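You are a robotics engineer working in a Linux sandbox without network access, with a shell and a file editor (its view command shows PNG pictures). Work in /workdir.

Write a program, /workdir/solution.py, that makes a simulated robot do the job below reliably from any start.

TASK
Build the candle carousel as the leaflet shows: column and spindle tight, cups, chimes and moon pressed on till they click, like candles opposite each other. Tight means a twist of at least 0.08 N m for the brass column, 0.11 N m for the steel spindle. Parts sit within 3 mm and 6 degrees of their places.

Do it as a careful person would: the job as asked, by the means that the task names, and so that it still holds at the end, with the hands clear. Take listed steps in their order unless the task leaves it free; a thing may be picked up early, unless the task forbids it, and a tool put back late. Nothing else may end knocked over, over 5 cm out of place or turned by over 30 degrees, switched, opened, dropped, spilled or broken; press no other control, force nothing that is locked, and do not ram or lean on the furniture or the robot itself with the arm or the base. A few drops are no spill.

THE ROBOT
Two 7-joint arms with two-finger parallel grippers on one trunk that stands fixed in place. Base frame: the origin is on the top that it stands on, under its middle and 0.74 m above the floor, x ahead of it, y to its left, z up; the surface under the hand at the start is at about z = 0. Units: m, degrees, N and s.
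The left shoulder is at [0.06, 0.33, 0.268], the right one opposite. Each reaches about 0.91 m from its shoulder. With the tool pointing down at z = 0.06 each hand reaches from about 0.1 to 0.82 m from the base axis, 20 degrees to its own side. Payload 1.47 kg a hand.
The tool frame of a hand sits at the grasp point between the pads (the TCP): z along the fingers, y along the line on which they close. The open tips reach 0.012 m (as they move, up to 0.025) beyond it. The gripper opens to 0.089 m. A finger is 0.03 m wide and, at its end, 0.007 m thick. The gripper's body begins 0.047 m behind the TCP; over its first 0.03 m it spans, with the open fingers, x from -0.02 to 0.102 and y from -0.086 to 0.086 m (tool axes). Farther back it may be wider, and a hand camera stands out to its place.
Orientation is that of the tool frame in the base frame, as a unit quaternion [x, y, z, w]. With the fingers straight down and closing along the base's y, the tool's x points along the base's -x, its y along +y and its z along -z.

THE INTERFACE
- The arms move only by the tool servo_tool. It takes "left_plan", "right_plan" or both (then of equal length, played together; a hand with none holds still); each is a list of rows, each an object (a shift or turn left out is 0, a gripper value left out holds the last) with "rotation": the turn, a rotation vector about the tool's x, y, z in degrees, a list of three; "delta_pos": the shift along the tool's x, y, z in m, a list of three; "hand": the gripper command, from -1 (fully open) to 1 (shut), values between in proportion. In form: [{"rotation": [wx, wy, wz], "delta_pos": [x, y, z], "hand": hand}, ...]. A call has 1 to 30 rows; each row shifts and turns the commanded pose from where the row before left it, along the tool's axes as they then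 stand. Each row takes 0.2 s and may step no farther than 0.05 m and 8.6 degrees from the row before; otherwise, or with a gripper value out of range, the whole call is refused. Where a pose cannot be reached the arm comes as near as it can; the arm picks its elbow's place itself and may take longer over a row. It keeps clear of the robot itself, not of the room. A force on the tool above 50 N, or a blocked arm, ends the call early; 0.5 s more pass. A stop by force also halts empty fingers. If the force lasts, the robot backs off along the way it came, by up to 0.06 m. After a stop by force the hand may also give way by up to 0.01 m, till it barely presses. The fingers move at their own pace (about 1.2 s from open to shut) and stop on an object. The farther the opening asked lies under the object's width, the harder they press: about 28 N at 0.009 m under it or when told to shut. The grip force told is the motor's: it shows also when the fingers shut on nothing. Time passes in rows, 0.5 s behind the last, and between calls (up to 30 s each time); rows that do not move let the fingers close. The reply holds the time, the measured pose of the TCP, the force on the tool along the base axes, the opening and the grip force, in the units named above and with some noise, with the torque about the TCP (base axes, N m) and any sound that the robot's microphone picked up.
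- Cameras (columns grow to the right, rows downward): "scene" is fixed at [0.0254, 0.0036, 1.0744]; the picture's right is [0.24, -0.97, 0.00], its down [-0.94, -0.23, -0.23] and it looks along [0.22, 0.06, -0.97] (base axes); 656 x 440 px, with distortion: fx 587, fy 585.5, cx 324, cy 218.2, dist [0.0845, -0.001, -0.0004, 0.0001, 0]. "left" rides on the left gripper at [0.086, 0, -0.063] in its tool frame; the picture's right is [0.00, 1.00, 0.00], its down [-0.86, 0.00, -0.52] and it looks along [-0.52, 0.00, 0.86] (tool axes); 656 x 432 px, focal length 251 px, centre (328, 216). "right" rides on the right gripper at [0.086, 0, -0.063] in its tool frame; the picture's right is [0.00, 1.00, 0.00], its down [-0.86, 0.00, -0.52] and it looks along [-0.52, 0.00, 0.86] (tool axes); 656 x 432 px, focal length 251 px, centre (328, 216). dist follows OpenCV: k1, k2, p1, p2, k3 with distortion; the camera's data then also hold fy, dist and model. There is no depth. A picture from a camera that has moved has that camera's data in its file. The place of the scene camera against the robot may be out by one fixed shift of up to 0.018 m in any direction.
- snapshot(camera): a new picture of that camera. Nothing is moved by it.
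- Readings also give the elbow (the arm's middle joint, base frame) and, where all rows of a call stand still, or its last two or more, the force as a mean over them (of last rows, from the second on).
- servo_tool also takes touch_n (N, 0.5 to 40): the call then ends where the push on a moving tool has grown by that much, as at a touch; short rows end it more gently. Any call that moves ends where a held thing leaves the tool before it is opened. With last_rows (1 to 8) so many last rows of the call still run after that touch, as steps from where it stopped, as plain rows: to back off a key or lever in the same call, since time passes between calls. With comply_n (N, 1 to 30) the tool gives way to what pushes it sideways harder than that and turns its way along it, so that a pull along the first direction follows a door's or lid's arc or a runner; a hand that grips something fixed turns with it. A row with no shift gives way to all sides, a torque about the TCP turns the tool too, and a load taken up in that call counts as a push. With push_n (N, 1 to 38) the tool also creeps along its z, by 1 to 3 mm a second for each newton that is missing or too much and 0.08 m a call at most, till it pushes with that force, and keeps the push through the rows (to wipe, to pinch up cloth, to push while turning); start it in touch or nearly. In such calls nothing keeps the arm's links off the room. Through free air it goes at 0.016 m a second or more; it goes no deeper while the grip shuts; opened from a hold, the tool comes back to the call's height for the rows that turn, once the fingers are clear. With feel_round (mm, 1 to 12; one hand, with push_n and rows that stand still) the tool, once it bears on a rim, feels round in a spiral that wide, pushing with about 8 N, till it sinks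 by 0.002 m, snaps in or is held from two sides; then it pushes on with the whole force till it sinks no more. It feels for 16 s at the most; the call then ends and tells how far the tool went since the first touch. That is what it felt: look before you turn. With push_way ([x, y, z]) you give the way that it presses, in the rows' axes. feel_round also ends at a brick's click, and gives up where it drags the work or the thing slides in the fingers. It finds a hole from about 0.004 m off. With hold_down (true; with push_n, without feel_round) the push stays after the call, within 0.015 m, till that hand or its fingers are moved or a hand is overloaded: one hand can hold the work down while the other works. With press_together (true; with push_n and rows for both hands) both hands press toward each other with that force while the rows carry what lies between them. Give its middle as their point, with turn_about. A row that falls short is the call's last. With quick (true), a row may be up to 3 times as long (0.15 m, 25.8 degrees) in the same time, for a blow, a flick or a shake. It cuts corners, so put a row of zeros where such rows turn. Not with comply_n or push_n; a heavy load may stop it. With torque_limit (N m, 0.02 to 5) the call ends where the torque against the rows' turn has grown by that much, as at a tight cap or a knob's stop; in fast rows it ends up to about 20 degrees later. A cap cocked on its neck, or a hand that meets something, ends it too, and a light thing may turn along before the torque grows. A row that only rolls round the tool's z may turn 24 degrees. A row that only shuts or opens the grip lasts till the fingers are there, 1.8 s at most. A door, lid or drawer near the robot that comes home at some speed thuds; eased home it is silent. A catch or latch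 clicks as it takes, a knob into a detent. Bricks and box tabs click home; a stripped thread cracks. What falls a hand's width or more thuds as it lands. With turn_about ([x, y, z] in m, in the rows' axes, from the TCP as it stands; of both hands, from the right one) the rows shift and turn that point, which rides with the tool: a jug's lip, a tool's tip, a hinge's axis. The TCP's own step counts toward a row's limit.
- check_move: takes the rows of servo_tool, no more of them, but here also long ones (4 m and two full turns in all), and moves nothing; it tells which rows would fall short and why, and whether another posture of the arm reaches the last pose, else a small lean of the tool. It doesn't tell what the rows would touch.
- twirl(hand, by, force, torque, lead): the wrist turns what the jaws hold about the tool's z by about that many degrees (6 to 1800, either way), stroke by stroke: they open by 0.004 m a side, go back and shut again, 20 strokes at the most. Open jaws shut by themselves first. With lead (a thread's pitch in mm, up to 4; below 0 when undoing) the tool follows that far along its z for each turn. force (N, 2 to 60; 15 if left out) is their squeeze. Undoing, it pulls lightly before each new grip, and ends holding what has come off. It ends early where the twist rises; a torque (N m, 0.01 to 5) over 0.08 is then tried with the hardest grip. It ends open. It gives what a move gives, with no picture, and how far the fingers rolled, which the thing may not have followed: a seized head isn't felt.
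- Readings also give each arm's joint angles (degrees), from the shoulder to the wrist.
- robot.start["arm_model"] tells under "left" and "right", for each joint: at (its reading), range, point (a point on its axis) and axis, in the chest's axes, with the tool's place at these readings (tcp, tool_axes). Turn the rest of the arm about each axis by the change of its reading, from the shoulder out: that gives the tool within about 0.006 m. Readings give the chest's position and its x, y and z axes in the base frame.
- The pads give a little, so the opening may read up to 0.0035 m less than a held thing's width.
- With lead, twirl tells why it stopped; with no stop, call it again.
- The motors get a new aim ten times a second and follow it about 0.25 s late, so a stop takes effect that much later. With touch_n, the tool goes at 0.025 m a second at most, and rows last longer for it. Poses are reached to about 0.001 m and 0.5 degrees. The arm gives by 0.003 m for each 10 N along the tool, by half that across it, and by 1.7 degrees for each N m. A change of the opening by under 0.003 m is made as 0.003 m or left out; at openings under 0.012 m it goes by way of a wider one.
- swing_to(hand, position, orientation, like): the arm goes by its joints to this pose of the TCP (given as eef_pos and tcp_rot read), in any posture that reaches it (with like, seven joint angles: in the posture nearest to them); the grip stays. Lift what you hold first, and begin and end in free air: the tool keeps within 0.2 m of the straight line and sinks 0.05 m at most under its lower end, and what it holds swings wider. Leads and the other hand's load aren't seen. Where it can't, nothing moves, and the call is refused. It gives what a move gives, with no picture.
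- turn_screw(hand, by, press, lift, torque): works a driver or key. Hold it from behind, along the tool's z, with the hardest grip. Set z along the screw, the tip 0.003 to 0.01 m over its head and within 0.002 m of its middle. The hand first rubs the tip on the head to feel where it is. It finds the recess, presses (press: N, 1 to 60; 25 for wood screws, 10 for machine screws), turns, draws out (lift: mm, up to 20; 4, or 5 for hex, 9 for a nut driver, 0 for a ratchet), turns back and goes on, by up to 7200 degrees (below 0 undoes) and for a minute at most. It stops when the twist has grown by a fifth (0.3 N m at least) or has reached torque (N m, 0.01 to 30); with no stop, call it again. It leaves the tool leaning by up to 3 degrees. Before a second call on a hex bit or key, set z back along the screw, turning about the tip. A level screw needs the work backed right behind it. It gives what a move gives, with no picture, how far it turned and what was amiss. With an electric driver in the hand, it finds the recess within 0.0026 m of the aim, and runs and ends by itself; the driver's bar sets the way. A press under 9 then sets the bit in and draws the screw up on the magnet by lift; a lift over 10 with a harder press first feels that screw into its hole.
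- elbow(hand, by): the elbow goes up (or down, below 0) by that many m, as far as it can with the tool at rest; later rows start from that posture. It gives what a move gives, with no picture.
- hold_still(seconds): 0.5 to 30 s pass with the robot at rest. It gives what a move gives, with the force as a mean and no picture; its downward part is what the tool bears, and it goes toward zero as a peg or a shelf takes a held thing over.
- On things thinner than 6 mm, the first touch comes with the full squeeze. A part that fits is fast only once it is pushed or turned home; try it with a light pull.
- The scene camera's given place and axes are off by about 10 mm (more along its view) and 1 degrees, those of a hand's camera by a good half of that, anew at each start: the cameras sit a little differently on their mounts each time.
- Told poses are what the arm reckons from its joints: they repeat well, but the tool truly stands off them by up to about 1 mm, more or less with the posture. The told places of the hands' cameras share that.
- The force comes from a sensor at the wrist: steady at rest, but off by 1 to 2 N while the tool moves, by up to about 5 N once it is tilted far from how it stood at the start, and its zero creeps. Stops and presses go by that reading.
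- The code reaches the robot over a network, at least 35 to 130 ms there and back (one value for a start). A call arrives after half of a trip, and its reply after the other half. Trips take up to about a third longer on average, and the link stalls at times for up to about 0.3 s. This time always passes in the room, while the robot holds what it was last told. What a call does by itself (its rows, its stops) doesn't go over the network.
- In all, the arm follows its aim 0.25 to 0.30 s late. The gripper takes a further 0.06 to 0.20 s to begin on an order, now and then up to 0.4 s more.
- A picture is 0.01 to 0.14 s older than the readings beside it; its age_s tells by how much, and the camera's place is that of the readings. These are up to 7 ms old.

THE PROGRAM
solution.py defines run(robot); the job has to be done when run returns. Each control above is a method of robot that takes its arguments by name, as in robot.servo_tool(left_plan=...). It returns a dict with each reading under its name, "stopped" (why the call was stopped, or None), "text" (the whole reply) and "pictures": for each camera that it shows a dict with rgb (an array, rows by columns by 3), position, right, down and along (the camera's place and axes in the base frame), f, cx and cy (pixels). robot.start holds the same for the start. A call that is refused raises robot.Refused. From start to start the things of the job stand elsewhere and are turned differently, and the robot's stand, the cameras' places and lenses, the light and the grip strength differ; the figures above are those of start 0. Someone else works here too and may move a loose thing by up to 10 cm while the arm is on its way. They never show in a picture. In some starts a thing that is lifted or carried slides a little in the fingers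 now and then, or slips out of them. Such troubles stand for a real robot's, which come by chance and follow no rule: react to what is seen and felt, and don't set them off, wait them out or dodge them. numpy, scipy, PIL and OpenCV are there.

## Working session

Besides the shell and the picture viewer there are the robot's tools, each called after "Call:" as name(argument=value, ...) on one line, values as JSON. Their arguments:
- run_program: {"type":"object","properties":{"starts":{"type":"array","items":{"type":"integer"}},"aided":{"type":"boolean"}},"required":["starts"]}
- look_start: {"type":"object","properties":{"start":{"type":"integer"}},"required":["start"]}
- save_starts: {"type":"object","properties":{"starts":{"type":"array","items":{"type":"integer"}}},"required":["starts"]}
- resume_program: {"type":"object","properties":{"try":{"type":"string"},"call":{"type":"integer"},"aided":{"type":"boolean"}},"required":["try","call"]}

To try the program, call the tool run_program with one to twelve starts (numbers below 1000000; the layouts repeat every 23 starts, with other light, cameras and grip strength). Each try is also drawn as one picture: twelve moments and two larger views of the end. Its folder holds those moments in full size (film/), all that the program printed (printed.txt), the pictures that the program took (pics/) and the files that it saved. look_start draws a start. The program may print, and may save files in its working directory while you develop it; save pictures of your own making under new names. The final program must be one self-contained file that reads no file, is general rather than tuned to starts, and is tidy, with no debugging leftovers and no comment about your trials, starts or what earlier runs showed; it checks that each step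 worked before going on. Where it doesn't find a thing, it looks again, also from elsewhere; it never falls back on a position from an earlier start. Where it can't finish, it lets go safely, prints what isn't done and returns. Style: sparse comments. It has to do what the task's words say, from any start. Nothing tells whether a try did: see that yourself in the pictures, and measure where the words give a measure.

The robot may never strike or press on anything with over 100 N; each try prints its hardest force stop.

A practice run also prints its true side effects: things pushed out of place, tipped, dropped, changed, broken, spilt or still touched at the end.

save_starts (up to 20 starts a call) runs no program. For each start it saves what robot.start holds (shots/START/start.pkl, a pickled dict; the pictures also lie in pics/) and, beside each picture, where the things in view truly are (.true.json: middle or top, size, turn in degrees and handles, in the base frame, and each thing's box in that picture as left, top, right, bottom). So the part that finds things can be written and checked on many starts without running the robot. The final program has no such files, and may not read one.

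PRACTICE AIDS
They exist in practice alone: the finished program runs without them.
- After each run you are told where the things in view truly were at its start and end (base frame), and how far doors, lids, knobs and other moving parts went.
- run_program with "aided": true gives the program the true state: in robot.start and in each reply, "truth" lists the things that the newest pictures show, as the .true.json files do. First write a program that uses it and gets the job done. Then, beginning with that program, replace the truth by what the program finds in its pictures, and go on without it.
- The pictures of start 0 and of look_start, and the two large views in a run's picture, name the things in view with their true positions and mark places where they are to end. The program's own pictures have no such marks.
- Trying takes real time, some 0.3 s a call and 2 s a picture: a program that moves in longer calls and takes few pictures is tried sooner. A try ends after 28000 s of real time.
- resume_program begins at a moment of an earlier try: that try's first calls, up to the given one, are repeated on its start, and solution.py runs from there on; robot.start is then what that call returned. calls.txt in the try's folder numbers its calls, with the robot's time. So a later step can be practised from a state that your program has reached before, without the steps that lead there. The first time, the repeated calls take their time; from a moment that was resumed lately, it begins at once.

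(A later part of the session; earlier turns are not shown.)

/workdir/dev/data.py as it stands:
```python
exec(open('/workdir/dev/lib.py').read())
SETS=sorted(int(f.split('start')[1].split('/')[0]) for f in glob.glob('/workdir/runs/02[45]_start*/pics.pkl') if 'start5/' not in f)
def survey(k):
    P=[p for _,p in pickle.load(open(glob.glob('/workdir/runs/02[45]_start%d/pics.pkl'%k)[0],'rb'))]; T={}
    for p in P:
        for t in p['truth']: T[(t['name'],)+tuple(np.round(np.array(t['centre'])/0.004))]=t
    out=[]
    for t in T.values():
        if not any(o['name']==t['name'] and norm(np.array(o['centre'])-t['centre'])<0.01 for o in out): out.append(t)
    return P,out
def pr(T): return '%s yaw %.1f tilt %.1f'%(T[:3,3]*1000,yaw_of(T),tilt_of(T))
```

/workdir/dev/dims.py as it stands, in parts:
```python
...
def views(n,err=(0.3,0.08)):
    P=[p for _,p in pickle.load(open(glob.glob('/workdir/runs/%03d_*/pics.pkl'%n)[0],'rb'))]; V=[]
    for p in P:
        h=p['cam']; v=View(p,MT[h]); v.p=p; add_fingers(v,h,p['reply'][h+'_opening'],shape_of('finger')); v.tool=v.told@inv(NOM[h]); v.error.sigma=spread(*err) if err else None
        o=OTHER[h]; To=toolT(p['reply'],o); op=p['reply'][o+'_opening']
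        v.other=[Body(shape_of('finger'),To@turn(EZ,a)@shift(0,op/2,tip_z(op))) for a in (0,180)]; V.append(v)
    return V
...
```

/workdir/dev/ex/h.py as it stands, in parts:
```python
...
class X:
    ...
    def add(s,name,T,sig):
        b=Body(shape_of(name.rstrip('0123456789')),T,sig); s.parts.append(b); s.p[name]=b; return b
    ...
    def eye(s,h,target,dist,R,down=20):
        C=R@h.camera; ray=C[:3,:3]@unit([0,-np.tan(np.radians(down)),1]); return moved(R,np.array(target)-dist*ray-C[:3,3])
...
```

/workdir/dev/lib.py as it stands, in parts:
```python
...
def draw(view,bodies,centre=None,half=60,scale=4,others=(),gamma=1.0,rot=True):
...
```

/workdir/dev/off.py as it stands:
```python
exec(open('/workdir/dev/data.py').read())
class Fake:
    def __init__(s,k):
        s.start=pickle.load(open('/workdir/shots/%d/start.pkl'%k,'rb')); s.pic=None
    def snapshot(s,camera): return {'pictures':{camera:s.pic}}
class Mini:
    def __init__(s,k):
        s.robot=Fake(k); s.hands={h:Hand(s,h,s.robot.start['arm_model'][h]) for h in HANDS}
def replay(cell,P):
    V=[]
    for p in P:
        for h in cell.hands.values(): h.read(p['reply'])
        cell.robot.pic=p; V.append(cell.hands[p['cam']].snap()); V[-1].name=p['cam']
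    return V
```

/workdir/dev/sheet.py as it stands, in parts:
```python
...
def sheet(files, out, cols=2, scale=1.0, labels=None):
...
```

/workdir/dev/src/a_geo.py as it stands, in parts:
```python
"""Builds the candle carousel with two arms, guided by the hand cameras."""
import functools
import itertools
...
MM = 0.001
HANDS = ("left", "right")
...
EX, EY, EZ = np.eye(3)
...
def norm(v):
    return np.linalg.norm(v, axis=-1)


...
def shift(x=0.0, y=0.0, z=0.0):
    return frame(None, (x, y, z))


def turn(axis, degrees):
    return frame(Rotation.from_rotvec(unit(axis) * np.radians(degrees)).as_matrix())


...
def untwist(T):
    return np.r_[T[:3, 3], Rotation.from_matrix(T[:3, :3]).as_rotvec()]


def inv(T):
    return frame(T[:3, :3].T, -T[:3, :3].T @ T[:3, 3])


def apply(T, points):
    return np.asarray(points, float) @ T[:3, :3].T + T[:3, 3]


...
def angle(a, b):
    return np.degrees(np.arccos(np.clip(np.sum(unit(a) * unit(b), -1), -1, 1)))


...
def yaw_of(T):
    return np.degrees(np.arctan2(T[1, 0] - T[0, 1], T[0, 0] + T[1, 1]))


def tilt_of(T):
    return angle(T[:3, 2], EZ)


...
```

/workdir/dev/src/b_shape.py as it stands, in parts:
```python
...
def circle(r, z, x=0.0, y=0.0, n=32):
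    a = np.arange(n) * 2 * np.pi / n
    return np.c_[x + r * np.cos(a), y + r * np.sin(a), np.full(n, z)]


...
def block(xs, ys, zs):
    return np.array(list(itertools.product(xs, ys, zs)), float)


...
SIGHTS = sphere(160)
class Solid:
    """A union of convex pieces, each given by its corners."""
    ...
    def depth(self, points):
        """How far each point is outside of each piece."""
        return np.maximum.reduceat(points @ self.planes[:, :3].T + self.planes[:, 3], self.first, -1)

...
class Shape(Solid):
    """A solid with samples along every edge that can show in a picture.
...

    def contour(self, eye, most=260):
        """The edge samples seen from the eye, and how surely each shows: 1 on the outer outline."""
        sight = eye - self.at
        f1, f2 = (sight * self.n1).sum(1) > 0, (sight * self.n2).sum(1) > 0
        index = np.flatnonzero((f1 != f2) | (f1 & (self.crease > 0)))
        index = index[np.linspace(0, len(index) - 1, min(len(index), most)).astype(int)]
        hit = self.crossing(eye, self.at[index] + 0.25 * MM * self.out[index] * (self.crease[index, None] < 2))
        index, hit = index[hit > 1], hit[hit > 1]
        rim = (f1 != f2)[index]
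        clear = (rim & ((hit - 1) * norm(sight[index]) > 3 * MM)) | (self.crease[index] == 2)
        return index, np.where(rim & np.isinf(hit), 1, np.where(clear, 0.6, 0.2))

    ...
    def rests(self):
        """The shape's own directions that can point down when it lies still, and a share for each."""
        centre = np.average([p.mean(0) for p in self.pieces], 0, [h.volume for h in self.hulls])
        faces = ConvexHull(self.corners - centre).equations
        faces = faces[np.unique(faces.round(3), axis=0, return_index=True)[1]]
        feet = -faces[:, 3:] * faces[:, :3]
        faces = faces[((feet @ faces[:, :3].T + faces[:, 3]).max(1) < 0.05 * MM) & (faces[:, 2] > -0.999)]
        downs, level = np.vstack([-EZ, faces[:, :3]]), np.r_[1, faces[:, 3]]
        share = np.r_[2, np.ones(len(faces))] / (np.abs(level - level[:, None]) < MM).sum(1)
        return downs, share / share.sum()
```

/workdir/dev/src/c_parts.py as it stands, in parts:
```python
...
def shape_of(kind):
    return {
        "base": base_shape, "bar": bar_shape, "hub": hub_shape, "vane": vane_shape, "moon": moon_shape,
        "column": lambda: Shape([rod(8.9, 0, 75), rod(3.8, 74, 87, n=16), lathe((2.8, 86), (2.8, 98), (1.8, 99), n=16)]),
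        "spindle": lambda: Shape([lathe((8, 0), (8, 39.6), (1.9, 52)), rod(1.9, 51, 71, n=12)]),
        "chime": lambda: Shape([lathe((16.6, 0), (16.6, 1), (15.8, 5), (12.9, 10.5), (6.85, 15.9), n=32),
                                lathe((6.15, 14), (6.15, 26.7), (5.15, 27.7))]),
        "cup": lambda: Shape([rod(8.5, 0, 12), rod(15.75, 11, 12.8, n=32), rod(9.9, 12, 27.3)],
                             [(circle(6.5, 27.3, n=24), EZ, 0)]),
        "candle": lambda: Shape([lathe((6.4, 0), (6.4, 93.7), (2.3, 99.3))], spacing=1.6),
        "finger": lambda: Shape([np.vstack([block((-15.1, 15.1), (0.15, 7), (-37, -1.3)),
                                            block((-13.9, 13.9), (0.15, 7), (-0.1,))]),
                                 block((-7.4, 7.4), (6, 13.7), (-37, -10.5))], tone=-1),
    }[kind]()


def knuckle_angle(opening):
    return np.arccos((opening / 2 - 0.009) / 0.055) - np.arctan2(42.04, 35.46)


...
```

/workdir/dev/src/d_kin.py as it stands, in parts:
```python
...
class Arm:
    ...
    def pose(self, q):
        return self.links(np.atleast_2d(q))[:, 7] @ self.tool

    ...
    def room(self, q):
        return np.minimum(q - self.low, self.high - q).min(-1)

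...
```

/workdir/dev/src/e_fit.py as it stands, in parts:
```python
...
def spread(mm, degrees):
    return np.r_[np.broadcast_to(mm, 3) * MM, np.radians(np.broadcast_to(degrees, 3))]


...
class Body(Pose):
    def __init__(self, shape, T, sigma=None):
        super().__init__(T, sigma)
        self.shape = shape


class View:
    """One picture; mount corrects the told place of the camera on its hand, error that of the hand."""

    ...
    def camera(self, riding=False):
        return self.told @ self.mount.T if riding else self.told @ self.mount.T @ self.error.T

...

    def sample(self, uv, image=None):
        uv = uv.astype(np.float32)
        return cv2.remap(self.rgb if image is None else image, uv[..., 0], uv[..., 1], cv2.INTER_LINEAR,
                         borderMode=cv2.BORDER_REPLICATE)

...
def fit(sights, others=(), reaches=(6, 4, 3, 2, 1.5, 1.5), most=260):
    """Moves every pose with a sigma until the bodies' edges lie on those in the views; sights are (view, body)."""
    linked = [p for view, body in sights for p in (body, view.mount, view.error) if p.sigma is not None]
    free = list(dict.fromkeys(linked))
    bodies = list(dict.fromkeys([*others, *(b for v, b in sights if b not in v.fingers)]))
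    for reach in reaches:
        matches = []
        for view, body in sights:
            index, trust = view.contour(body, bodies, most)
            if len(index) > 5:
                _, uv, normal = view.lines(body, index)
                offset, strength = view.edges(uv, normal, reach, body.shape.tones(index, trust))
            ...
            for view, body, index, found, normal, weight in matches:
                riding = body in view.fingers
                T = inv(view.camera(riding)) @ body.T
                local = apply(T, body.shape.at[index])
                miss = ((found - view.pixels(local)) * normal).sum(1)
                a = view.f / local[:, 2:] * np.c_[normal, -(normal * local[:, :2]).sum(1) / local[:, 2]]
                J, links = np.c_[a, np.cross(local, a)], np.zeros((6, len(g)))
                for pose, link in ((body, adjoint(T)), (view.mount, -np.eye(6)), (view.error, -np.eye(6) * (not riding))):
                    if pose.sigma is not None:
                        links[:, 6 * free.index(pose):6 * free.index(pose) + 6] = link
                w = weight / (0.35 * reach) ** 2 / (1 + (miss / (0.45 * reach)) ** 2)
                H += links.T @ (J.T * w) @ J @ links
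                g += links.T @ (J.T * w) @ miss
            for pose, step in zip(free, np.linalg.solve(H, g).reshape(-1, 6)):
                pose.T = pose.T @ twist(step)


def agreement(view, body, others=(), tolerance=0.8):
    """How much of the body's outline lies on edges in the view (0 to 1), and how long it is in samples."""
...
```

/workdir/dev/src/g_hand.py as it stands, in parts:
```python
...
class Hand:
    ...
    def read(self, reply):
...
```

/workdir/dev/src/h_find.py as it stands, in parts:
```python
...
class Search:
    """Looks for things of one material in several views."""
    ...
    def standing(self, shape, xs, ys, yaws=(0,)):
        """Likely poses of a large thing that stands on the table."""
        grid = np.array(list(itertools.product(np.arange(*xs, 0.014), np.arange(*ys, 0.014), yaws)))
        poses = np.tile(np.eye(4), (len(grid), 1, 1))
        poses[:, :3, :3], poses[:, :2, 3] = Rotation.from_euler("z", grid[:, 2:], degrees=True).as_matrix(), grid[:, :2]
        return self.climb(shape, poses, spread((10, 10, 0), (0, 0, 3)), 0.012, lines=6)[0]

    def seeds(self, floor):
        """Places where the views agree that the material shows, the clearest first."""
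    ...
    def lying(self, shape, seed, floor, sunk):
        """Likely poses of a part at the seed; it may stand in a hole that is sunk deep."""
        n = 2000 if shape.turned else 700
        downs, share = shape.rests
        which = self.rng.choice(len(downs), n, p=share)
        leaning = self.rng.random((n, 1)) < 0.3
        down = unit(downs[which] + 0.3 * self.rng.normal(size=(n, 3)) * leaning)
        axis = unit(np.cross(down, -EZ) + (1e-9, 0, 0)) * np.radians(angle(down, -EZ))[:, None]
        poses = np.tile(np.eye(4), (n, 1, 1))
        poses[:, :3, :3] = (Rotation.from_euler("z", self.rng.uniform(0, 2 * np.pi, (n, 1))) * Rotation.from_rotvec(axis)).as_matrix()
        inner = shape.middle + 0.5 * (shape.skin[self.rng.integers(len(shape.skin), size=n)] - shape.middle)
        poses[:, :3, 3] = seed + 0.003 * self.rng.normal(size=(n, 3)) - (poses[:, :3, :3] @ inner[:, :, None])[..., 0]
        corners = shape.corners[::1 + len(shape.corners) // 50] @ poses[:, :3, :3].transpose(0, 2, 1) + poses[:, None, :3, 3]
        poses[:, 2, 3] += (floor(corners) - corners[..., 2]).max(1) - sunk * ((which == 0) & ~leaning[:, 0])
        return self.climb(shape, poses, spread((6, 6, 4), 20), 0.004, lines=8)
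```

View /workdir/dev/v/a.png

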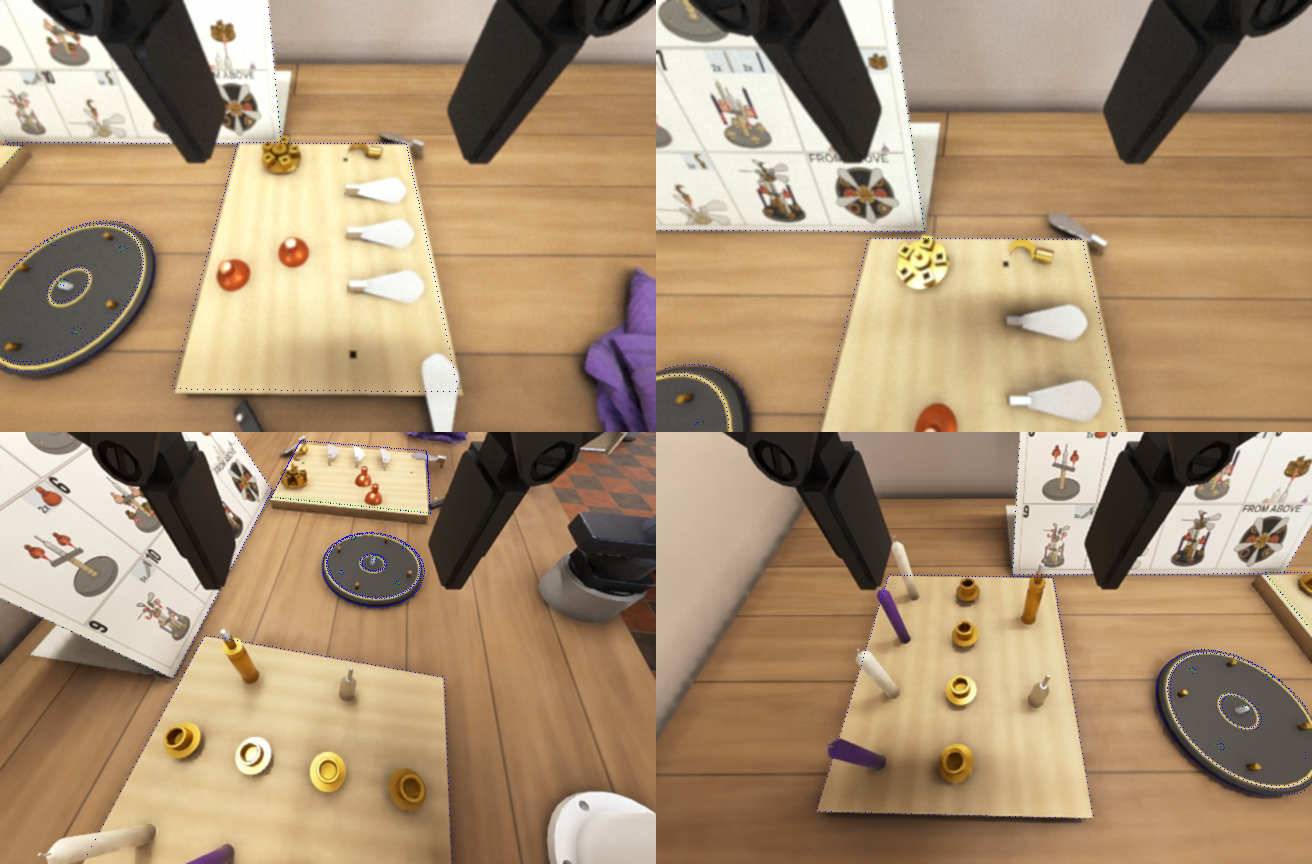

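```bash
cd /workdir && cat > dev/t_r.py <<'E'
exec(open('/workdir/dev/off.py').read())
for kind in ['vane','moon','bar']:
    S=shape_of(kind); centre = np.average([p.mean(0) for p in S.pieces], 0, [h.volume for h in S.hulls]); print(kind,centre*1000)
    faces = ConvexHull(S.corners - centre).equations
    faces = faces[np.unique(faces.round(3), axis=0, return_index=True)[1]]
    feet = -faces[:, 3:] * faces[:, :3]; out=(feet @ faces[:, :3].T + faces[:, 3]).max(1)
    for f,o in zip(faces,out):
        if o<(0.6 if kind=='vane' else 0.05)*MM: print('  ',f[:3],'tilt %.0f h %.1f out %.2f'%(angle(f[:3],-EZ),-f[3]*1000,o*1000))
for k in SETS:
    P,T=survey(k); print(k,[(t['tilt'],int(t['foot_top_z'][0]*1000),int(t['foot_top_z'][1]*1000)) for t in T if 'vane' in t['name'] and t['tilt']>5],[(t['name'][-4:],t['tilt']) for t in T if t['name'][-3:] in('bar','hub','oon') and t['tilt']>3])
E
python3 dev/t_r.py | cut -c1-200
```

```text
vane [17.27 -0.    3.95]
   [-1. -0.  0.] tilt 90 h 20.0 out 0.00
   [-0.19 -0.98 -0.  ] tilt 90 h 6.6 out 0.00
   [-0.19  0.98 -0.  ] tilt 90 h 6.6 out 0.00
   [-0.02 -0.    1.  ] tilt 179 h 9.5 out 0.21
   [-0.   -0.77  0.63] tilt 129 h 8.0 out 0.00
   [ 0.   -0.08  1.  ] tilt 176 h 9.2 out -0.00
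   [ 0.03 -0.72  0.69] tilt 134 h 8.2 out 0.22
   [ 0.04 -0.16  0.99] tilt 170 h 9.2 out 0.02
   [ 0.1  -0.57  0.82] tilt 145 h 8.6 out 0.27
   [ 0.1  -0.36  0.93] tilt 158 h 9.0 out 0.16
   [ 0.11 -0.53  0.84] tilt 147 h 8.7 out 0.22
   [ 0.11 -0.4   0.91] tilt 156 h 8.9 out 0.15
   [ 0.11 -0.47  0.88] tilt 151 h 8.8 out 0.13
   [ 0.23 -0.   -0.97] tilt 13 h 14.0 out 0.34
   [ 0.26  0.16 -0.95] tilt 18 h 13.5 out 0.42
   [ 0.27  0.45 -0.85] tilt 32 h 12.4 out 0.60
   [ 0.28  0.27 -0.92] tilt 23 h 13.1 out 0.50
moon [-0.89 -0.   14.37]
   [-0.99 -0.   -0.15] tilt 81 h 8.1 out 0.00
   [-0.98 -0.13 -0.16] tilt 81 h 8.1 out 0.00
   [-0.98  0.13 -0.16] tilt 81 h 8.1 out -0.00
   [-0.46 -0.89 -0.  ] tilt 90 h 6.4 out 0.00
   [-0.46  0.89 -0.  ] tilt 90 h 6.4 out 0.00
   [-0.38 -0.92  0.  ] tilt 90 h 6.4 out 0.00
   [-0.38  0.92  0.  ] tilt 90 h 6.4 out 0.00
   [-0.38 -0.92  0.05] tilt 93 h 6.5 out 0.04
   [-0.38  0.92  0.05] tilt 93 h 6.5 out 0.04
   [-0.13 -0.99  0.  ] tilt 90 h 6.7 out -0.00
   [-0.13  0.99 -0.  ] tilt 90 h 6.7 out -0.00
   [-0.13 -0.98  0.16] tilt 99 h 6.8 out 0.02
   [-0.13  0.98  0.16] tilt 99 h 6.8 out 0.02
   [-0.12 -0.98  0.16] tilt 99 h 6.8 out 0.03
   [-0.12  0.98  0.16] tilt 99 h 6.8 out 0.03
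   [ 0.  0. -1.] tilt 0 h 14.4 out 0.00
   [ 0.1  -0.    0.99] tilt 174 h 30.3 out 0.00
   [ 0.13 -0.98  0.14] tilt 98 h 7.0 out 0.04
   [0.13 0.98 0.14] tilt 98 h 7.0 out 0.04
   [ 0.13 -0.99  0.  ] tilt 90 h 6.9 out -0.00
   [0.13 0.99 0.  ] tilt 90 h 6.9 out -0.00
   [ 0.38 -0.92  0.04] tilt 92 h 7.2 out 0.04
   [0.38 0.92 0.04] tilt 92 h 7.2 out 0.04
   [ 0.38 -0.92 -0.  ] tilt 90 h 7.1 out -0.00
   [ 0.38  0.92 -0.  ] tilt 90 h 7.1 out 0.00
   [ 0.97 -0.13 -0.21] tilt 78 h 10.5 out -0.00
   [ 0.97  0.13 -0.21] tilt 78 h 10.5 out 0.00
   [ 0.98 -0.   -0.2 ] tilt 78 h 10.5 out 0.00
bar [ 0.   -0.    4.67]
   [-1. -0. -0.] tilt 90 h 48.3 out 0.00
   [-0.07 -1.    0.  ] tilt 90 h 8.8 out 0.00
   [-0.07  1.    0.  ] tilt 90 h 8.8 out 0.00
   [-0.   -0.54  0.84] tilt 147 h 12.2 out 0.00
   [-0. -0. -1.] tilt 0 h 4.7 out 0.00
   [-0. -0.  1.] tilt 180 h 13.0 out 0.00
   [0.   0.54 0.84] tilt 147 h 12.2 out 0.00
   [ 0.07 -1.    0.  ] tilt 90 h 8.8 out 0.00
   [0.07 1.   0.  ] tilt 90 h 8.8 out 0.00
   [1. 0. 0.] tilt 90 h 48.3 out 0.00
0 [(90, -11, 31), (90, -11, 31)] []
1 [(29, -6, 33), (90, -11, 31), (27, -6, 41)] []
2 [(90, -11, 31)] []
3 [(90, -11, 31), (29, -6, 33)] [(' bar', 12)]
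4 [(90, -11, 31), (29, -6, 33)] [(' bar', 15)]
6 [(90, -11, 31), (27, -6, 41)] [(' hub', 39)]
7 [(90, -11, 31), (29, -6, 33)] [(' bar', 21)]
10 [(19, -6, 33), (29, -6, 33), (90, -11, 31)] []
13 [(90, -11, 31), (29, -6, 33)] [(' bar', 90)]
14 [(90, -11, 31)] []
16 [(90, -11, 31)] [(' hub', 30)]
17 [(29, -6, 33), (29, -6, 33), (90, -11, 31)] [(' hub', 39)]
19 [(29, -6, 33), (16, -18, 31)] []
20 [(90, -11, 31), (27, -6, 41), (27, -6, 41)] []
22 [(29, -6, 33)] [(' bar', 18)]
```

```bash
cd /workdir && python3 - <<'E'
p='/workdir/dev/src/b_shape.py'; s=open(p).read()
a=s.index("        faces = faces[((feet"); b=s.index("        return downs, share")
s=s[:a]+'''        steady = ((feet @ faces[:, :3].T + faces[:, 3]).max(1) < 0.7 * MM) & (faces[:, 3] > -0.02)
        downs = np.vstack([-EZ, faces[steady, :3]])
        alike = downs @ downs.T > 0.85 if self.turned else np.abs(downs[:, 2] - downs[:, 2:]) < 0.2
        share = 1 / alike.sum(1) + (np.arange(len(downs)) == 0)
'''+s[b:]
open(p,'w').write(s)
p='/workdir/dev/src/c_parts.py'; s=open(p).read()
s=s.replace('''        "finger": lambda''','''        "board": lambda: Shape([block((-145, 145), (-120, 120), (17.5, 18))], tone=1, spacing=5),
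        "leaflet": lambda: Shape([np.vstack([block((0, 1), (-210.5, 210.5), (0.5,)),
                                             block((146, 147), (-210.5, 210.5), (258,))])], tone=1, spacing=7),
        "finger": lambda''')
s=s.replace('''def knuckle_angle''','''# Each kind of part: its material, how many there are, and how deep it may stand in a board's hole.
KINDS = {"hub": ("brass", 1, 0), "cup": ("brass", 4, 0), "column": ("brass", 1, 0.01), "moon": ("brass", 1, 0),
         "chime": ("copper", 2, 0), "purple candle": ("purple", 2, 0.014), "bar": ("black", 1, 0),
         "vane": ("pale", 5, 0.0123), "white candle": ("pale", 2, 0.014), "spindle": ("dull", 1, 0.01)}


def knuckle_angle''')
open(p,'w').write(s)
p='/workdir/dev/src/h_find.py'; s=open(p).read()
s=s.replace("- sunk * ((which == 0) & ~leaning[:, 0])","\n        poses[:, 2, 3] -= sunk * ((which == 0) & ~leaning[:, 0] & (self.rng.random(n) < 0.7))").replace(".max(1) \n",".max(1)\n")
open(p,'w').write(s)
E
cat > dev/src/i_scene.py <<'E'


# ---------------------------------------------------------------- what is where

def slab(xs, ys, zs, spacing=400):
    return Body(Solid([block(xs, ys, zs)], spacing), np.eye(4))


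def rating(views, body, others=(), tolerance=0.8):
    """How well the body's outline lies on edges in the views (0 to 1), and how many full views that rests on."""
    found = np.array([agreement(view, body, others, tolerance) for view in views]).reshape(-1, 2)
    reach = np.array([norm(view.camera()[:3, 3] - body.middle()) for view in views])
    weight = np.minimum(1, found[:, 1] / 50) * np.minimum(1, 0.3 / reach) ** 2
    return found[:, 0] @ weight / (weight.sum() + 1e-9), weight.sum()


class Part(Body):
    def __init__(self, kind, T):
        super().__init__(shape_of(kind.split()[-1]), T)
        self.kind, self.fitted, self.lost = kind, False, False

    def refit(self, views, others, mm=3, degrees=5, reaches=(4, 3, 2, 1.5, 1.5)):
        self.first, self.sigma = self.T.copy(), spread(mm, degrees * np.array([1, 1, 1 if self.shape.turned else 1e-3]))
        fit([(view, self) for view in views], others, reaches, 140, only=[self])
        self.sigma = None


class Scene:
    def __init__(self):
        self.parts, self.boards, self.base = [], [], None
        self.room = [slab((-300, 900), (-900, 900), (-50, 0)), slab((-120, 85), (-60, 60), (0, 135), 12),
                     slab((-110, 25), (-30, 30), (0, 900), 40)]
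        self.wall = slab((-900, 900), (455, 900), (0, 1500))
        self.leaflet = self.easel(shift(0.46), 400)
        self.clutter = [slab((100, 550), (-500, 455), (0, 110), 60)]

    @property
    def fixtures(self):
        return [*self.room, self.wall, self.leaflet, *self.boards, *self.clutter]

    @staticmethod
    def easel(T, half):
        return Body(Solid([np.vstack([block((-1, 260), (-half, half), (0,)), block((145, 150), (-half, half), (260,))])], 30), T)

    def floor(self, points):
        """Height of the surface under each point."""
        height = np.zeros(points.shape[:-1])
        for board in self.boards:
            height[(np.abs(apply(inv(board.T), points)[..., :2]) < (0.145, 0.12)).all(-1)] = 0.018
        if self.base:
            height[norm(points[..., :2] - self.base.T[:2, 3]) < 0.075] = 0.014
        return height

    def locate_wall(self, views):
        """The side wall is where wood on the table meets paler plaster above it."""
        search, ys = Search(views, "paper"), np.arange(0.42, 0.85, 0.004)
        foot = np.stack(np.meshgrid(np.linspace(0.15, 0.7, 24), ys, [0.0]), -1)[:, :, 0]
        steps = [search.sample(i, apply(inv(view.camera()), foot + 0.012 * EZ)) -
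                 search.sample(i, apply(inv(view.camera()), foot - 0.012 * EY)) for i, view in enumerate(views)]
        steps = np.clip(np.hstack(steps), -0.3, 0.8)
        step = np.nansum(steps, 1) / (np.isfinite(steps).sum(1) + 10)
        if step.max() > 0.2:
            self.wall = slab((-900, 900), (ys[step > 0.8 * step.max()].mean() / MM - 6, 1000), (0, 1500))
        return step.max()

    def locate_base(self, views):
        search = Search(views, "black", [self.leaflet])
        base = Part("base", search.standing(shape_of("base"), (0.12, 0.52), (-0.3, 0.25))[0])
        base.sigma = spread((8, 8, 0.01), 0.01)
        fit([(view, base) for view in views], reaches=(6, 4, 3), only=[base])
        search, yaws = Search(views, "brass"), np.arange(0, 90, 1.5)
        pins = np.array([apply(base.T @ turn(EZ, yaw + 45), circle(0.058, 0.019, n=4)) for yaw in yaws])
        glint = np.hstack([search.sample(i, apply(inv(view.camera()), pins)) for i, view in enumerate(views)])
        base.T = base.T @ turn(EZ, yaws[np.nansum(np.abs(glint - np.nanmedian(glint)).clip(max=1), 1).argmax()])
        return base

    def locate_fixtures(self, views):
        """Finds the base, the boards and the leaflet, and with them where the cameras truly sit."""
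        base, pine = self.locate_base(views), Search(views, "pine")
        things = [Body(shape_of("board"), pine.standing(shape_of("board"), (0.2, 0.47), ys)[0])
                  for ys in ((0.03, 0.5), (-0.55, -0.05))]
        things += [Body(shape_of("leaflet"), Search(views, "paper").standing(shape_of("leaflet"), (0.42, 0.62), (-0.3, 0.3))[0]), base]
        for thing in things:
            thing.first, thing.sigma = thing.T.copy(), spread((10, 10, 0.2), (0.03, 0.03, 3))
        fit([(view, thing) for view in views for thing in (*things, *view.fingers)], reaches=(9, 6, 4, 3, 2, 1.5), most=140)
        self.things = things
        self.boards = [Body(Solid([block((-145, 145), (-120, 120), (0, 18))], 12), thing.T) for thing in things[:2]]
        self.leaflet, self.base, self.clutter = self.easel(things[2].T, 213), base, []
        self.parts.append(base)

    def missing(self):
        return [kind for kind, (_, count, _) in KINDS.items()
                if sum(part.kind == kind and not part.lost for part in self.parts) < count]

    def solids(self):
        return [*self.boards, self.leaflet, *(part for part in self.parts if not part.lost)]

    def match(self, search, kind, seed):
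        """The likeliest part of the kind at the seed, and its merit."""
        best = 0, None
        poses, scores = search.lying(shape_of(kind.split()[-1]), seed, self.floor, KINDS[kind][2])
        for T, score in zip(poses[:3], scores):
            if score < 0.8 * scores[0] or score <= 0:
                break
            part = Part(kind, T)
            part.refit(search.views, self.solids(), 4, 10, (3, 2, 1.5))
            merit, weight = rating(search.views, part, self.solids())
            tinted = search.score(part.shape, part.T[None], 0.002)[0] / (weight + 0.3)
            part.dbg = merit, weight, tinted
            merit *= np.clip(tinted / 0.2, 0, 1) * weight / (weight + 0.3)
            best = max(best, (merit, part), key=lambda pair: pair[0])
        return best

    def identify(self, views):
        """Looks in the views for every part that is missing."""
        for material in dict.fromkeys(KINDS[kind][0] for kind in self.missing()):
            search = Search(views, material, [self.leaflet, *self.room[1:]])
            for seed in search.seeds(self.floor)[:25]:
                kinds = [kind for kind in self.missing() if KINDS[kind][0] == material]
                taken = [part.shape.depth(apply(inv(part.T), seed)).min() < 0.004 for part in self.parts if not part.lost]
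                if not kinds or any(taken):
                    continue
                found = [self.match(search.near(seed), kind, seed) for kind in kinds]
                merit, part = max(found, key=lambda pair: pair[0])
                self.log.append((material, seed, [(p.kind, round(m, 2), np.round(p.dbg, 2)) for m, p in found if p], merit))
                if merit > 0.4:
                    part.merit = merit
                    self.parts.append(part)
E
python3 - <<'E'
p='/workdir/dev/src/e_fit.py'; s=open(p).read()
s=s.replace("most=260):\n    \"\"\"Moves every pose with a sigma until","most=260, only=None):\n    \"\"\"Moves the poses that have a sigma until")
s=s.replace("free = list(dict.fromkeys(linked))","free = only or list(dict.fromkeys(linked))")
s=s.replace("                    if pose.sigma is not None:\n","                    if pose in free:\n")
s=s.replace('''        self.shape = shape
''','''        self.shape = shape

    def middle(self):
        return apply(self.T, self.shape.middle)
''')
open(p,'w').write(s)
p='/workdir/dev/src/h_find.py'; s=open(p).read()
s=s.replace('''    def sample(self''','''    def near(self, point, most=5):
        """The same search in the closest views that show the point."""
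        shown = [i for i, view in enumerate(self.views)
                 if np.isfinite(self.sample(i, apply(inv(view.camera()), point + 0.015 * SIGHTS[None, ::20]))).mean() > 0.4]
        shown = sorted(shown, key=lambda i: norm(self.views[i].camera()[:3, 3] - point))[:most]
        search = copy.copy(self)
        search.views, search.tints = [self.views[i] for i in shown], [self.tints[i] for i in shown]
        return search

    def sample(self''')
open(p,'w').write(s)
p='/workdir/dev/src/a_geo.py'; s=open(p).read()
s=s.replace("import functools","import copy\nimport functools"); open(p,'w').write(s)
E
cat > dev/t_det.py <<'E'
exec(open('/workdir/dev/off.py').read())
NAME={'bell bar':'bar','rotor hub':'hub','rotor vane':'vane','candle cup':'cup','brass column':'column','steel spindle':'spindle','copper chime':'chime','purple spell candle':'purple candle','white spell candle':'white candle','carousel base':'base'}
def compare(parts,T):
    out=[]; used=set()
    for t in T:
        kind=NAME.get(t['name'],'moon'); c=[p for p in parts if p.kind==kind]
        p=min(c,key=lambda p:norm(p.middle()-t['centre']),default=None)
        if p is None or norm(p.middle()-t['centre'])>0.02: out.append('MISS %s %s'%(kind,np.array(t['centre'])*1000)); continue
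        used.add(p); d=(p.middle()-t['centre'])*1000
        if norm(d)>(3 if kind!='vane' else 5) or abs(tilt_of(p.T)-t['tilt'])>6: out.append('%s d%s tilt %.0f/%d m%.2f'%(kind,d.round(1),tilt_of(p.T),t['tilt'],getattr(p,'merit',0)))
    out+=['extra %s %s tilt %.0f m%.2f'%(p.kind,(p.middle()*1000).round(),tilt_of(p.T),p.merit) for p in parts if p not in used]
    return out
if __name__=='__main__':
  for k in eval(sys.argv[1]):
    c=Mini(k); P,T=survey(k); V=replay(c,P); t=time.process_time(); s=Scene(); s.log=[]
    for h in HANDS:
        vs=[v for v in V if v.name==h][:2]; fit([(v,f) for v in vs for f in v.fingers],reaches=(30,20,12,8,5,3,2,1.5))
    s.locate_fixtures(V); w=s.locate_wall(V); t1=time.process_time()
    print(k,'base',(s.base.T[:2,3]-T[0]['centre'][:2])*1000,'yaw %.1f'%((yaw_of(s.base.T)-T[0]['yaw']+45)%90-45),'ratings',np.array([rating(V,b)[0] for b in s.things]),'wall %.0f (%.2f)'%(s.wall.shape.corners[:,1].min()*1000,w),'t %.1f'%(t1-t))
    if len(sys.argv)>2 and sys.argv[2]=='f': continue
    s.identify(V); print('   t %.1f'%(time.process_time()-t1),'missing',s.missing(),'|'.join(compare(s.parts,T)),'minmerit',sorted((round(float(p.merit),2),p.kind) for p in s.parts[1:])[:2],'reject %.2f'%max([l[3] for l in s.log if l[3]<=0.4],default=0))
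    if len(sys.argv)>2:
        for l in s.log: print('      ',l[0],(l[1]*1000).round(),' '.join('%s %.2f %s'%x for x in l[2]))
    pickle.dump([(p.kind,p.T) for p in s.parts],open('/workdir/dev/v/det%d.pkl'%k,'wb'))
E
OMP_NUM_THREADS=1 python3 dev/t_det.py SETS f
```

```text
0 base [-0.03 -0.32] yaw 0.3 ratings [0.86 0.82 0.89 0.78] wall 656 (0.62) t 2.6
1 base [-0.22 -0.18] yaw -0.5 ratings [0.9  0.87 0.87 0.82] wall 608 (0.64) t 2.2
2 base [ 0.39 -0.88] yaw 0.3 ratings [0.91 0.91 0.89 0.87] wall 512 (0.69) t 2.2
3 base [0.2  0.11] yaw -0.2 ratings [0.9  0.9  0.89 0.85] wall 608 (0.65) t 2.1
4 base [-0.35  0.45] yaw -0.5 ratings [0.64 0.83 0.82 0.63] wall 662 (0.62) t 2.1
6 base [-0.13  0.15] yaw 0.3 ratings [0.89 0.89 0.89 0.85] wall 610 (0.64) t 2.1
7 base [-0.08  0.33] yaw -0.4 ratings [0.85 0.88 0.87 0.79] wall 656 (0.61) t 2.1
10 base [0.5  0.82] yaw 0.0 ratings [0.91 0.8  0.88 0.89] wall 512 (0.69) t 2.3
13 base [0.24 0.2 ] yaw 0.1 ratings [0.85 0.87 0.8  0.83] wall 460 (0.64) t 1.6
14 base [0.26 0.16] yaw -0.1 ratings [0.89 0.91 0.9  0.84] wall 512 (0.68) t 2.5
16 base [-0.66  0.28] yaw -0.2 ratings [0.73 0.76 0.78 0.55] wall 658 (0.61) t 2.1
17 base [-0.26 -0.14] yaw -0.3 ratings [0.91 0.89 0.87 0.88] wall 512 (0.71) t 2.3
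19 base [-0.06 -0.79] yaw -0.2 ratings [0.86 0.82 0.83 0.72] wall 610 (0.65) t 2.1
20 base [-0.07 -0.1 ] yaw 0.1 ratings [0.92 0.91 0.88 0.9 ] wall 462 (0.64) t 1.5
22 base [-0.26 -0.5 ] yaw 0.4 ratings [0.89 0.85 0.87 0.87] wall 610 (0.66) t 2.1
```

```bash
cd /workdir && export OMP_NUM_THREADS=1 OPENBLAS_NUM_THREADS=1; (python3 dev/t_det.py "SETS[:8]" > /tmp/a.txt 2>&1 & python3 dev/t_det.py "SETS[8:]" > /tmp/b.txt 2>&1; wait); cat /tmp/a.txt /tmp/b.txt | grep -v ratings | cut -c1-520
```

```text
/workdir/dev/src/h_find.py:84: RuntimeWarning: All-NaN slice encountered
  usual = np.nanmedian(tint[::8, ::8])
   t 9.4 missing ['column'] MISS white candle [275. 416.  54.]|purple candle d[ 0.1 -0.4 12.8] tilt 0/0 m0.65|MISS white candle [415. 416.  54.]|vane d[ 2.1  3.  -1.8] tilt 43/90 m0.45|extra moon [ 341. -161.   23.] tilt 98 m0.72|extra chime [ 265. -119.   31.] tilt 0 m0.83|extra chime [ 290. -179.   31.] tilt 1 m0.83|extra white candle [487. -61.   5.] tilt 82 m0.44|extra white candle [482. -27.  13.] tilt 90 m0.40|extra spindle [380. 262.  52.] tilt 2 m0.48 minmerit [(0.4, 'white candle'), (0.44, 'white candle')]
   t 7.9 missing [] MISS white candle [319. 360.  54.]|MISS white candle [458. 365.  54.]|MISS vane [ 302. -323.   20.]|MISS vane [ 360. -323.   20.]|MISS vane [ 465. -387.   10.]|cup d[ 0.1 -0.9 -4.2] tilt 177/0 m0.74|extra column [429. 208.  56.] tilt 0 m0.71|extra moon [ 491. -318.   22.] tilt 102 m0.64|extra chime [ 315. -169.   31.] tilt 1 m0.80|extra chime [ 339. -229.   31.] tilt 2 m0.80|extra white candle [530.  23.   4.] tilt 91 m0.65|extra vane [528. -46.  14.] tilt 149 m0.41|extra white candle [528. 118.
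   t 7.2 missing [] MISS white candle [314. 285.  54.]|MISS white candle [454. 292.  54.]|cup d[ 0.5 -0.3 -3.9] tilt 175/0 m0.73|column d[ 0.2 -1.   5.8] tilt 1/0 m0.61|MISS vane [ 102. -488.   10.]|extra moon [ 295. -327.   23.] tilt 100 m0.75|extra chime [ 315. -269.   31.] tilt 1 m0.80|extra chime [ 340. -328.   31.] tilt 3 m0.84|extra white candle [536. -19.   6.] tilt 90 m0.61|extra white candle [ 540. -225.    4.] tilt 89 m0.60|extra vane [ 537. -158.   16.] tilt 152 m0.42|extra spindle [ 203. -237.    5.] ti
   t 10.4 missing ['spindle'] MISS white candle [325. 366.  54.]|MISS white candle [465. 366.  54.]|vane d[ 7.7 -9.6 -0.4] tilt 94/90 m0.44|vane d[-0.  -0.3 11.9] tilt 177/3 m0.64|extra column [430. 211.  56.] tilt 0 m0.77|extra moon [ 407. -237.   23.] tilt 101 m0.70|extra chime [ 310. -156.   31.] tilt 2 m0.84|extra chime [ 336. -215.   31.] tilt 2 m0.84|extra white candle [531.  25.   4.] tilt 87 m0.60|extra white candle [525. 142.  12.] tilt 85 m0.40 minmerit [(0.4, 'white candle'), (0.44, 'vane')] reject 0.39
   t 10.5 missing ['purple candle', 'spindle'] MISS white candle [415. 416.  54.]|bar d[ 2.   0.2 -9.7] tilt 168/15 m0.59|MISS vane [  18. -204.   10.]|MISS vane [ 252. -273.   20.]|column d[-1.6 -0.5  9.3] tilt 0/0 m0.42|MISS spindle [270. 261.  44.]|MISS purple candle [205. 416.  54.]|MISS white candle [275. 416.  54.]|extra moon [ 373. -188.   23.] tilt 100 m0.77|extra chime [ 264. -119.   32.] tilt 4 m0.68|extra chime [ 290. -179.   32.] tilt 1 m0.82|extra white candle [488. -58.  11.] tilt 90 m0.43|extra white
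   t 9.2 missing ['vane'] MISS white candle [318. 371.  54.]|MISS white candle [458. 370.  54.]|MISS vane [ 101. -246.   10.]|MISS vane [ 246. -352.   18.]|MISS vane [ 418. -323.   20.]|MISS vane [ 476. -323.   20.]|extra column [422. 216.  56.] tilt 0 m0.69|extra moon [ 518. -264.   11.] tilt 73 m0.42|extra chime [ 315. -169.   30.] tilt 1 m0.82|extra chime [ 340. -229.   29.] tilt 1 m0.79|extra white candle [539. 179.   8.] tilt 92 m0.53|extra vane [543.  18.   4.] tilt 41 m0.47|extra white candle [534.  40.  10.
   t 10.2 missing ['column', 'moon'] MISS white candle [275. 416.  54.]|MISS white candle [415. 416.  54.]|MISS vane [  64. -195.   10.]|MISS vane [ 426. -273.   20.]|cup d[-0.6  0.  -4.8] tilt 177/0 m0.71|cup d[-0.7  0.3 -5. ] tilt 176/0 m0.64|MISS column [380. 261.  58.]|extra chime [ 265. -120.   30.] tilt 2 m0.79|extra chime [ 290. -180.   29.] tilt 3 m0.76|extra white candle [487. 200.   6.] tilt 90 m0.44|extra white candle [484.  59.   9.] tilt 97 m0.41|extra vane [277.  21.  -1.] tilt 16 m0.42|extra vane [18
   t 8.1 missing [] MISS white candle [320. 271.  54.]|MISS white candle [460. 271.  54.]|vane d[ 1.1  3.2 10.7] tilt 160/19 m0.61|vane d[-5.5 -0.1 10.4] tilt 153/29 m0.76|cup d[ 0.7  0.1 -3.4] tilt 176/0 m0.72|MISS vane [  40. -443.   10.]|extra moon [ 447. -344.   22.] tilt 100 m0.77|extra chime [ 341. -328.   31.] tilt 3 m0.82|extra chime [ 315. -268.   31.] tilt 2 m0.82|extra white candle [533.  -6.   5.] tilt 90 m0.65|extra white candle [533.  35.   7.] tilt 92 m0.51|extra vane [532. -59.   9.] tilt 156 m0.43|
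/workdir/dev/src/h_find.py:84: RuntimeWarning: All-NaN slice encountered
  usual = np.nanmedian(tint[::8, ::8])
   t 8.0 missing ['column'] MISS white candle [325. 216.  54.]|purple candle d[-0.8 -4.8  0.3] tilt 1/0 m0.54|MISS white candle [465. 216.  54.]|vane d[-0.2 -0.4 12. ] tilt 176/3 m0.58|cup d[ 0.8 -0.7 -3.3] tilt 178/0 m0.66|cup d[ 1.3  0.7 -2.8] tilt 8/0 m0.45|cup d[ 1.6 -0.1 -3.5] tilt 177/0 m0.43|MISS column [430.  61.  58.]|MISS spindle [320.  61.  44.]|extra moon [ 473. -304.   22.] tilt 100 m0.75|extra chime [ 340. -379.   31.] tilt 0 m0.79|extra white candle [ 524. -129.    9.] tilt 88 m0.42|extra white candl
   t 7.4 missing ['column'] MISS white candle [317. 278.  54.]|purple candle d[ 0.4 -0.6 12.9] tilt 0/0 m0.71|MISS white candle [457. 282.  54.]|MISS vane [ 128. -477.   10.]|MISS vane [ 360. -423.   20.]|MISS vane [ 476. -423.   20.]|cup d[-0.4 -0.2 -4.5] tilt 176/0 m0.67|cup d[ 0.9  0.3 -3.3] tilt 5/0 m0.51|MISS column [427. 126.  58.]|MISS spindle [317. 123.  44.]|extra moon [ 472. -237.   18.] tilt 51 m0.76|extra chime [ 340. -328.   31.] tilt 3 m0.86|extra white candle [524. -20.   4.] tilt 89 m0.61|extra whit
   t 8.2 missing [] purple candle d[-1.4  7.1 11. ] tilt 23/0 m0.49|MISS white candle [267. 433.  54.]|purple candle d[ 0.1  0.2 11.8] tilt 1/0 m0.57|MISS white candle [407. 434.  54.]|MISS vane [  28. -177.   10.]|MISS cup [198. 358.  32.]|extra cup [337. 357.  31.] tilt 8 m0.55|extra moon [ 404. -122.   23.] tilt 99 m0.75|extra column [373. 274.  65.] tilt 12 m0.46|extra chime [ 265. -119.   31.] tilt 2 m0.81|extra chime [ 290. -179.   31.] tilt 1 m0.80|extra vane [490. -49.   9.] tilt 163 m0.43|extra white candl
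   t 9.4 missing ['white candle'] MISS white candle [325. 266.  54.]|MISS white candle [465. 266.  54.]|bar d[ 4.  10.8 -6.4] tilt 179/0 m0.49|MISS vane [ 233. -393.   14.]|MISS vane [ 418. -423.   20.]|MISS vane [ 476. -423.   20.]|cup d[-0.1 -0.1 -1.5] tilt 7/0 m0.62|MISS vane [ 104. -465.   10.]|extra moon [ 385. -297.   22.] tilt 100 m0.59|extra chime [ 315. -269.   31.] tilt 0 m0.77|extra chime [ 340. -330.   30.] tilt 0 m0.72|extra vane [521.  33.  15.] tilt 141 m0.42|extra white candle [521.  69.   9.] tilt 
   t 8.3 missing [] MISS white candle [324. 370.  54.]|MISS white candle [464. 367.  54.]|MISS vane [ 302. -323.   20.]|MISS vane [ 360. -323.   20.]|vane d[-0.5  1.4  5.9] tilt 151/16 m0.42|extra moon [ 488. -318.   24.] tilt 98 m0.57|extra column [425. 212.  57.] tilt 0 m0.65|extra chime [ 314. -170.   32.] tilt 2 m0.69|extra chime [ 339. -230.   32.] tilt 1 m0.66|extra white candle [523. -25.   7.] tilt 90 m0.55|extra white candle [ 525. -146.    1.] tilt 96 m0.51|extra vane [530.  83.   3.] tilt 39 m0.44|extra 
   t 6.5 missing [] purple candle d[ 0.8 -0.7 12.2] tilt 1/0 m0.74|MISS white candle [324. 211.  54.]|MISS white candle [464. 208.  54.]|vane d[-4.9  3.6 10.5] tilt 154/27 m0.63|MISS vane [ 358. -507.   18.]|cup d[ 0.6 -1.2 -1.7] tilt 6/0 m0.67|extra column [426.  53.  56.] tilt 0 m0.80|extra moon [ 490. -329.   28.] tilt 73 m0.51|extra chime [ 315. -318.   31.] tilt 3 m0.81|extra chime [ 340. -378.   31.] tilt 3 m0.83|extra white candle [531. -46.   7.] tilt 89 m0.55|extra white candle [ 533. -169.    8.] tilt 90 
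   t 7.3 missing [] MISS white candle [325. 366.  54.]|MISS white candle [465. 366.  54.]|MISS vane [ 302. -323.   20.]|extra column [430. 211.  56.] tilt 0 m0.62|extra moon [ 434. -241.   23.] tilt 100 m0.76|extra chime [ 315. -169.   31.] tilt 0 m0.82|extra chime [ 340. -228.   31.] tilt 2 m0.84|extra white candle [530.  10.   5.] tilt 93 m0.64|extra white candle [530. -32.   3.] tilt 96 m0.65|extra vane [529. 149.  16.] tilt 147 m0.43|extra spindle [ 205. -145.   17.] tilt 78 m0.45 minmerit [(0.43, 'vane'), (0.4
```

```bash
cd /workdir && cat > dev/t_c.py <<'E'
exec(open('/workdir/dev/off.py').read())
for k in eval(sys.argv[1]):
    c=Mini(k); P,T=survey(k); V=replay(c,P); s=Scene()
    for h in HANDS:
        vs=[v for v in V if v.name==h][:2]; fit([(v,f) for v in vs for f in v.fingers],reaches=(30,20,12,8,5,3,2,1.5))
    print([untwist(h.mount.T)*1000 for h in c.hands.values()])
    s.locate_fixtures(V)
    print([untwist(h.mount.T)*1000 for h in c.hands.values()])
    for v,p in zip(V,P): print(v.name,p.get('age_s'),p['f'],p.get('dist'),np.array([agreement(v,b)[0] for b in s.things+v.fingers]),untwist(v.error.T)*1000)
    ims=[draw(V[i],s.things+V[i].fingers,centre=(328,216),half=(328,216),scale=1.4) for i in (0,3,10,12)]
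sheet(ims,'/workdir/dev/v/a.png',cols=2)
E
python3 dev/t_c.py "[16]"
```

```text
[array([ 3.1 ,  3.42, -2.49, 22.17,  7.02, 10.05]), array([-1.31,  1.08,  8.15, 13.29,  8.61, -8.84])]
[array([ 1.15,  2.18, -5.65, 18.26, 29.16, -7.82]), array([-0.49, -0.09,  9.36,  5.2 , 10.09,  3.65])]
right 0.062 251.2 None [0.8  0.9  0.89 0.86 0.77 0.81] [ 0.33 -0.27  0.01 -0.07 -0.2  -0.44]
right 0.089 251.2 None [0.85 0.85 0.92 0.88 0.8  0.8 ] [-0.03 -0.42  0.21 -0.56  0.83  1.08]
right 0.061 251.2 None [0.92 0.83 0.86 0.78 0.76 0.79] [ 0.06 -0.54 -0.12 -1.28  2.97  1.32]
right 0.063 251.2 None [0.   0.85 0.8  0.85 0.75 0.82] [ 0.12  0.07 -0.22  0.33  0.44 -0.17]
right 0.087 251.2 None [0.   0.86 0.8  0.6  0.75 0.81] [ 0.02  0.07 -0.    0.95  0.5   0.44]
right 0.084 251.2 None [0.   0.83 0.96 0.   0.77 0.76] [-0.04 -0.5   0.01 -0.06  0.74 -2.54]
right 0.093 251.2 None [0.68 0.76 0.   0.84 0.68 0.68] [-0.08  0.02 -0.1  -0.22  0.22  1.06]
right 0.083 251.2 None [0.   0.83 0.   0.3  0.6  0.79] [ 0.07 -0.01 -0.2   0.75 -0.7   0.43]
right 0.061 251.2 None [0.   0.81 0.   0.   0.72 0.8 ] [-0.09 -0.04 -0.06  0.32 -0.7   0.02]
left 0.082 251.2 None [0.87 0.27 0.62 0.56 0.08 0.39] [ 0.21  0.54 -1.14 -2.6   1.26 -3.99]
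left 0.098 251.2 None [0.   0.28 0.82 0.59 0.1  0.42] [ 0.34 -0.16 -0.42  2.12  0.68  0.01]
left 0.07 251.2 None [0.73 0.4  0.58 0.38 0.13 0.45] [ 0.35 -0.15 -0.85 -2.03  0.96  4.27]
left 0.086 251.2 None [0.72 0.4  0.76 0.27 0.08 0.43] [-0.04  0.89 -1.04 -4.99 -0.89 -2.76]
left 0.077 251.2 None [0.8  0.   0.69 0.23 0.07 0.44] [-0.   -0.23 -0.8   3.45  0.91  0.47]
left 0.098 251.2 None [0.56 0.   0.66 0.36 0.12 0.43] [-0.41 -0.14 -0.91 -0.42 -0.48  0.56]
left 0.091 251.2 None [0.64 0.71 0.   0.38 0.08 0.42] [ 0.3   0.14 -0.22 -2.12 -0.78  0.81]
```

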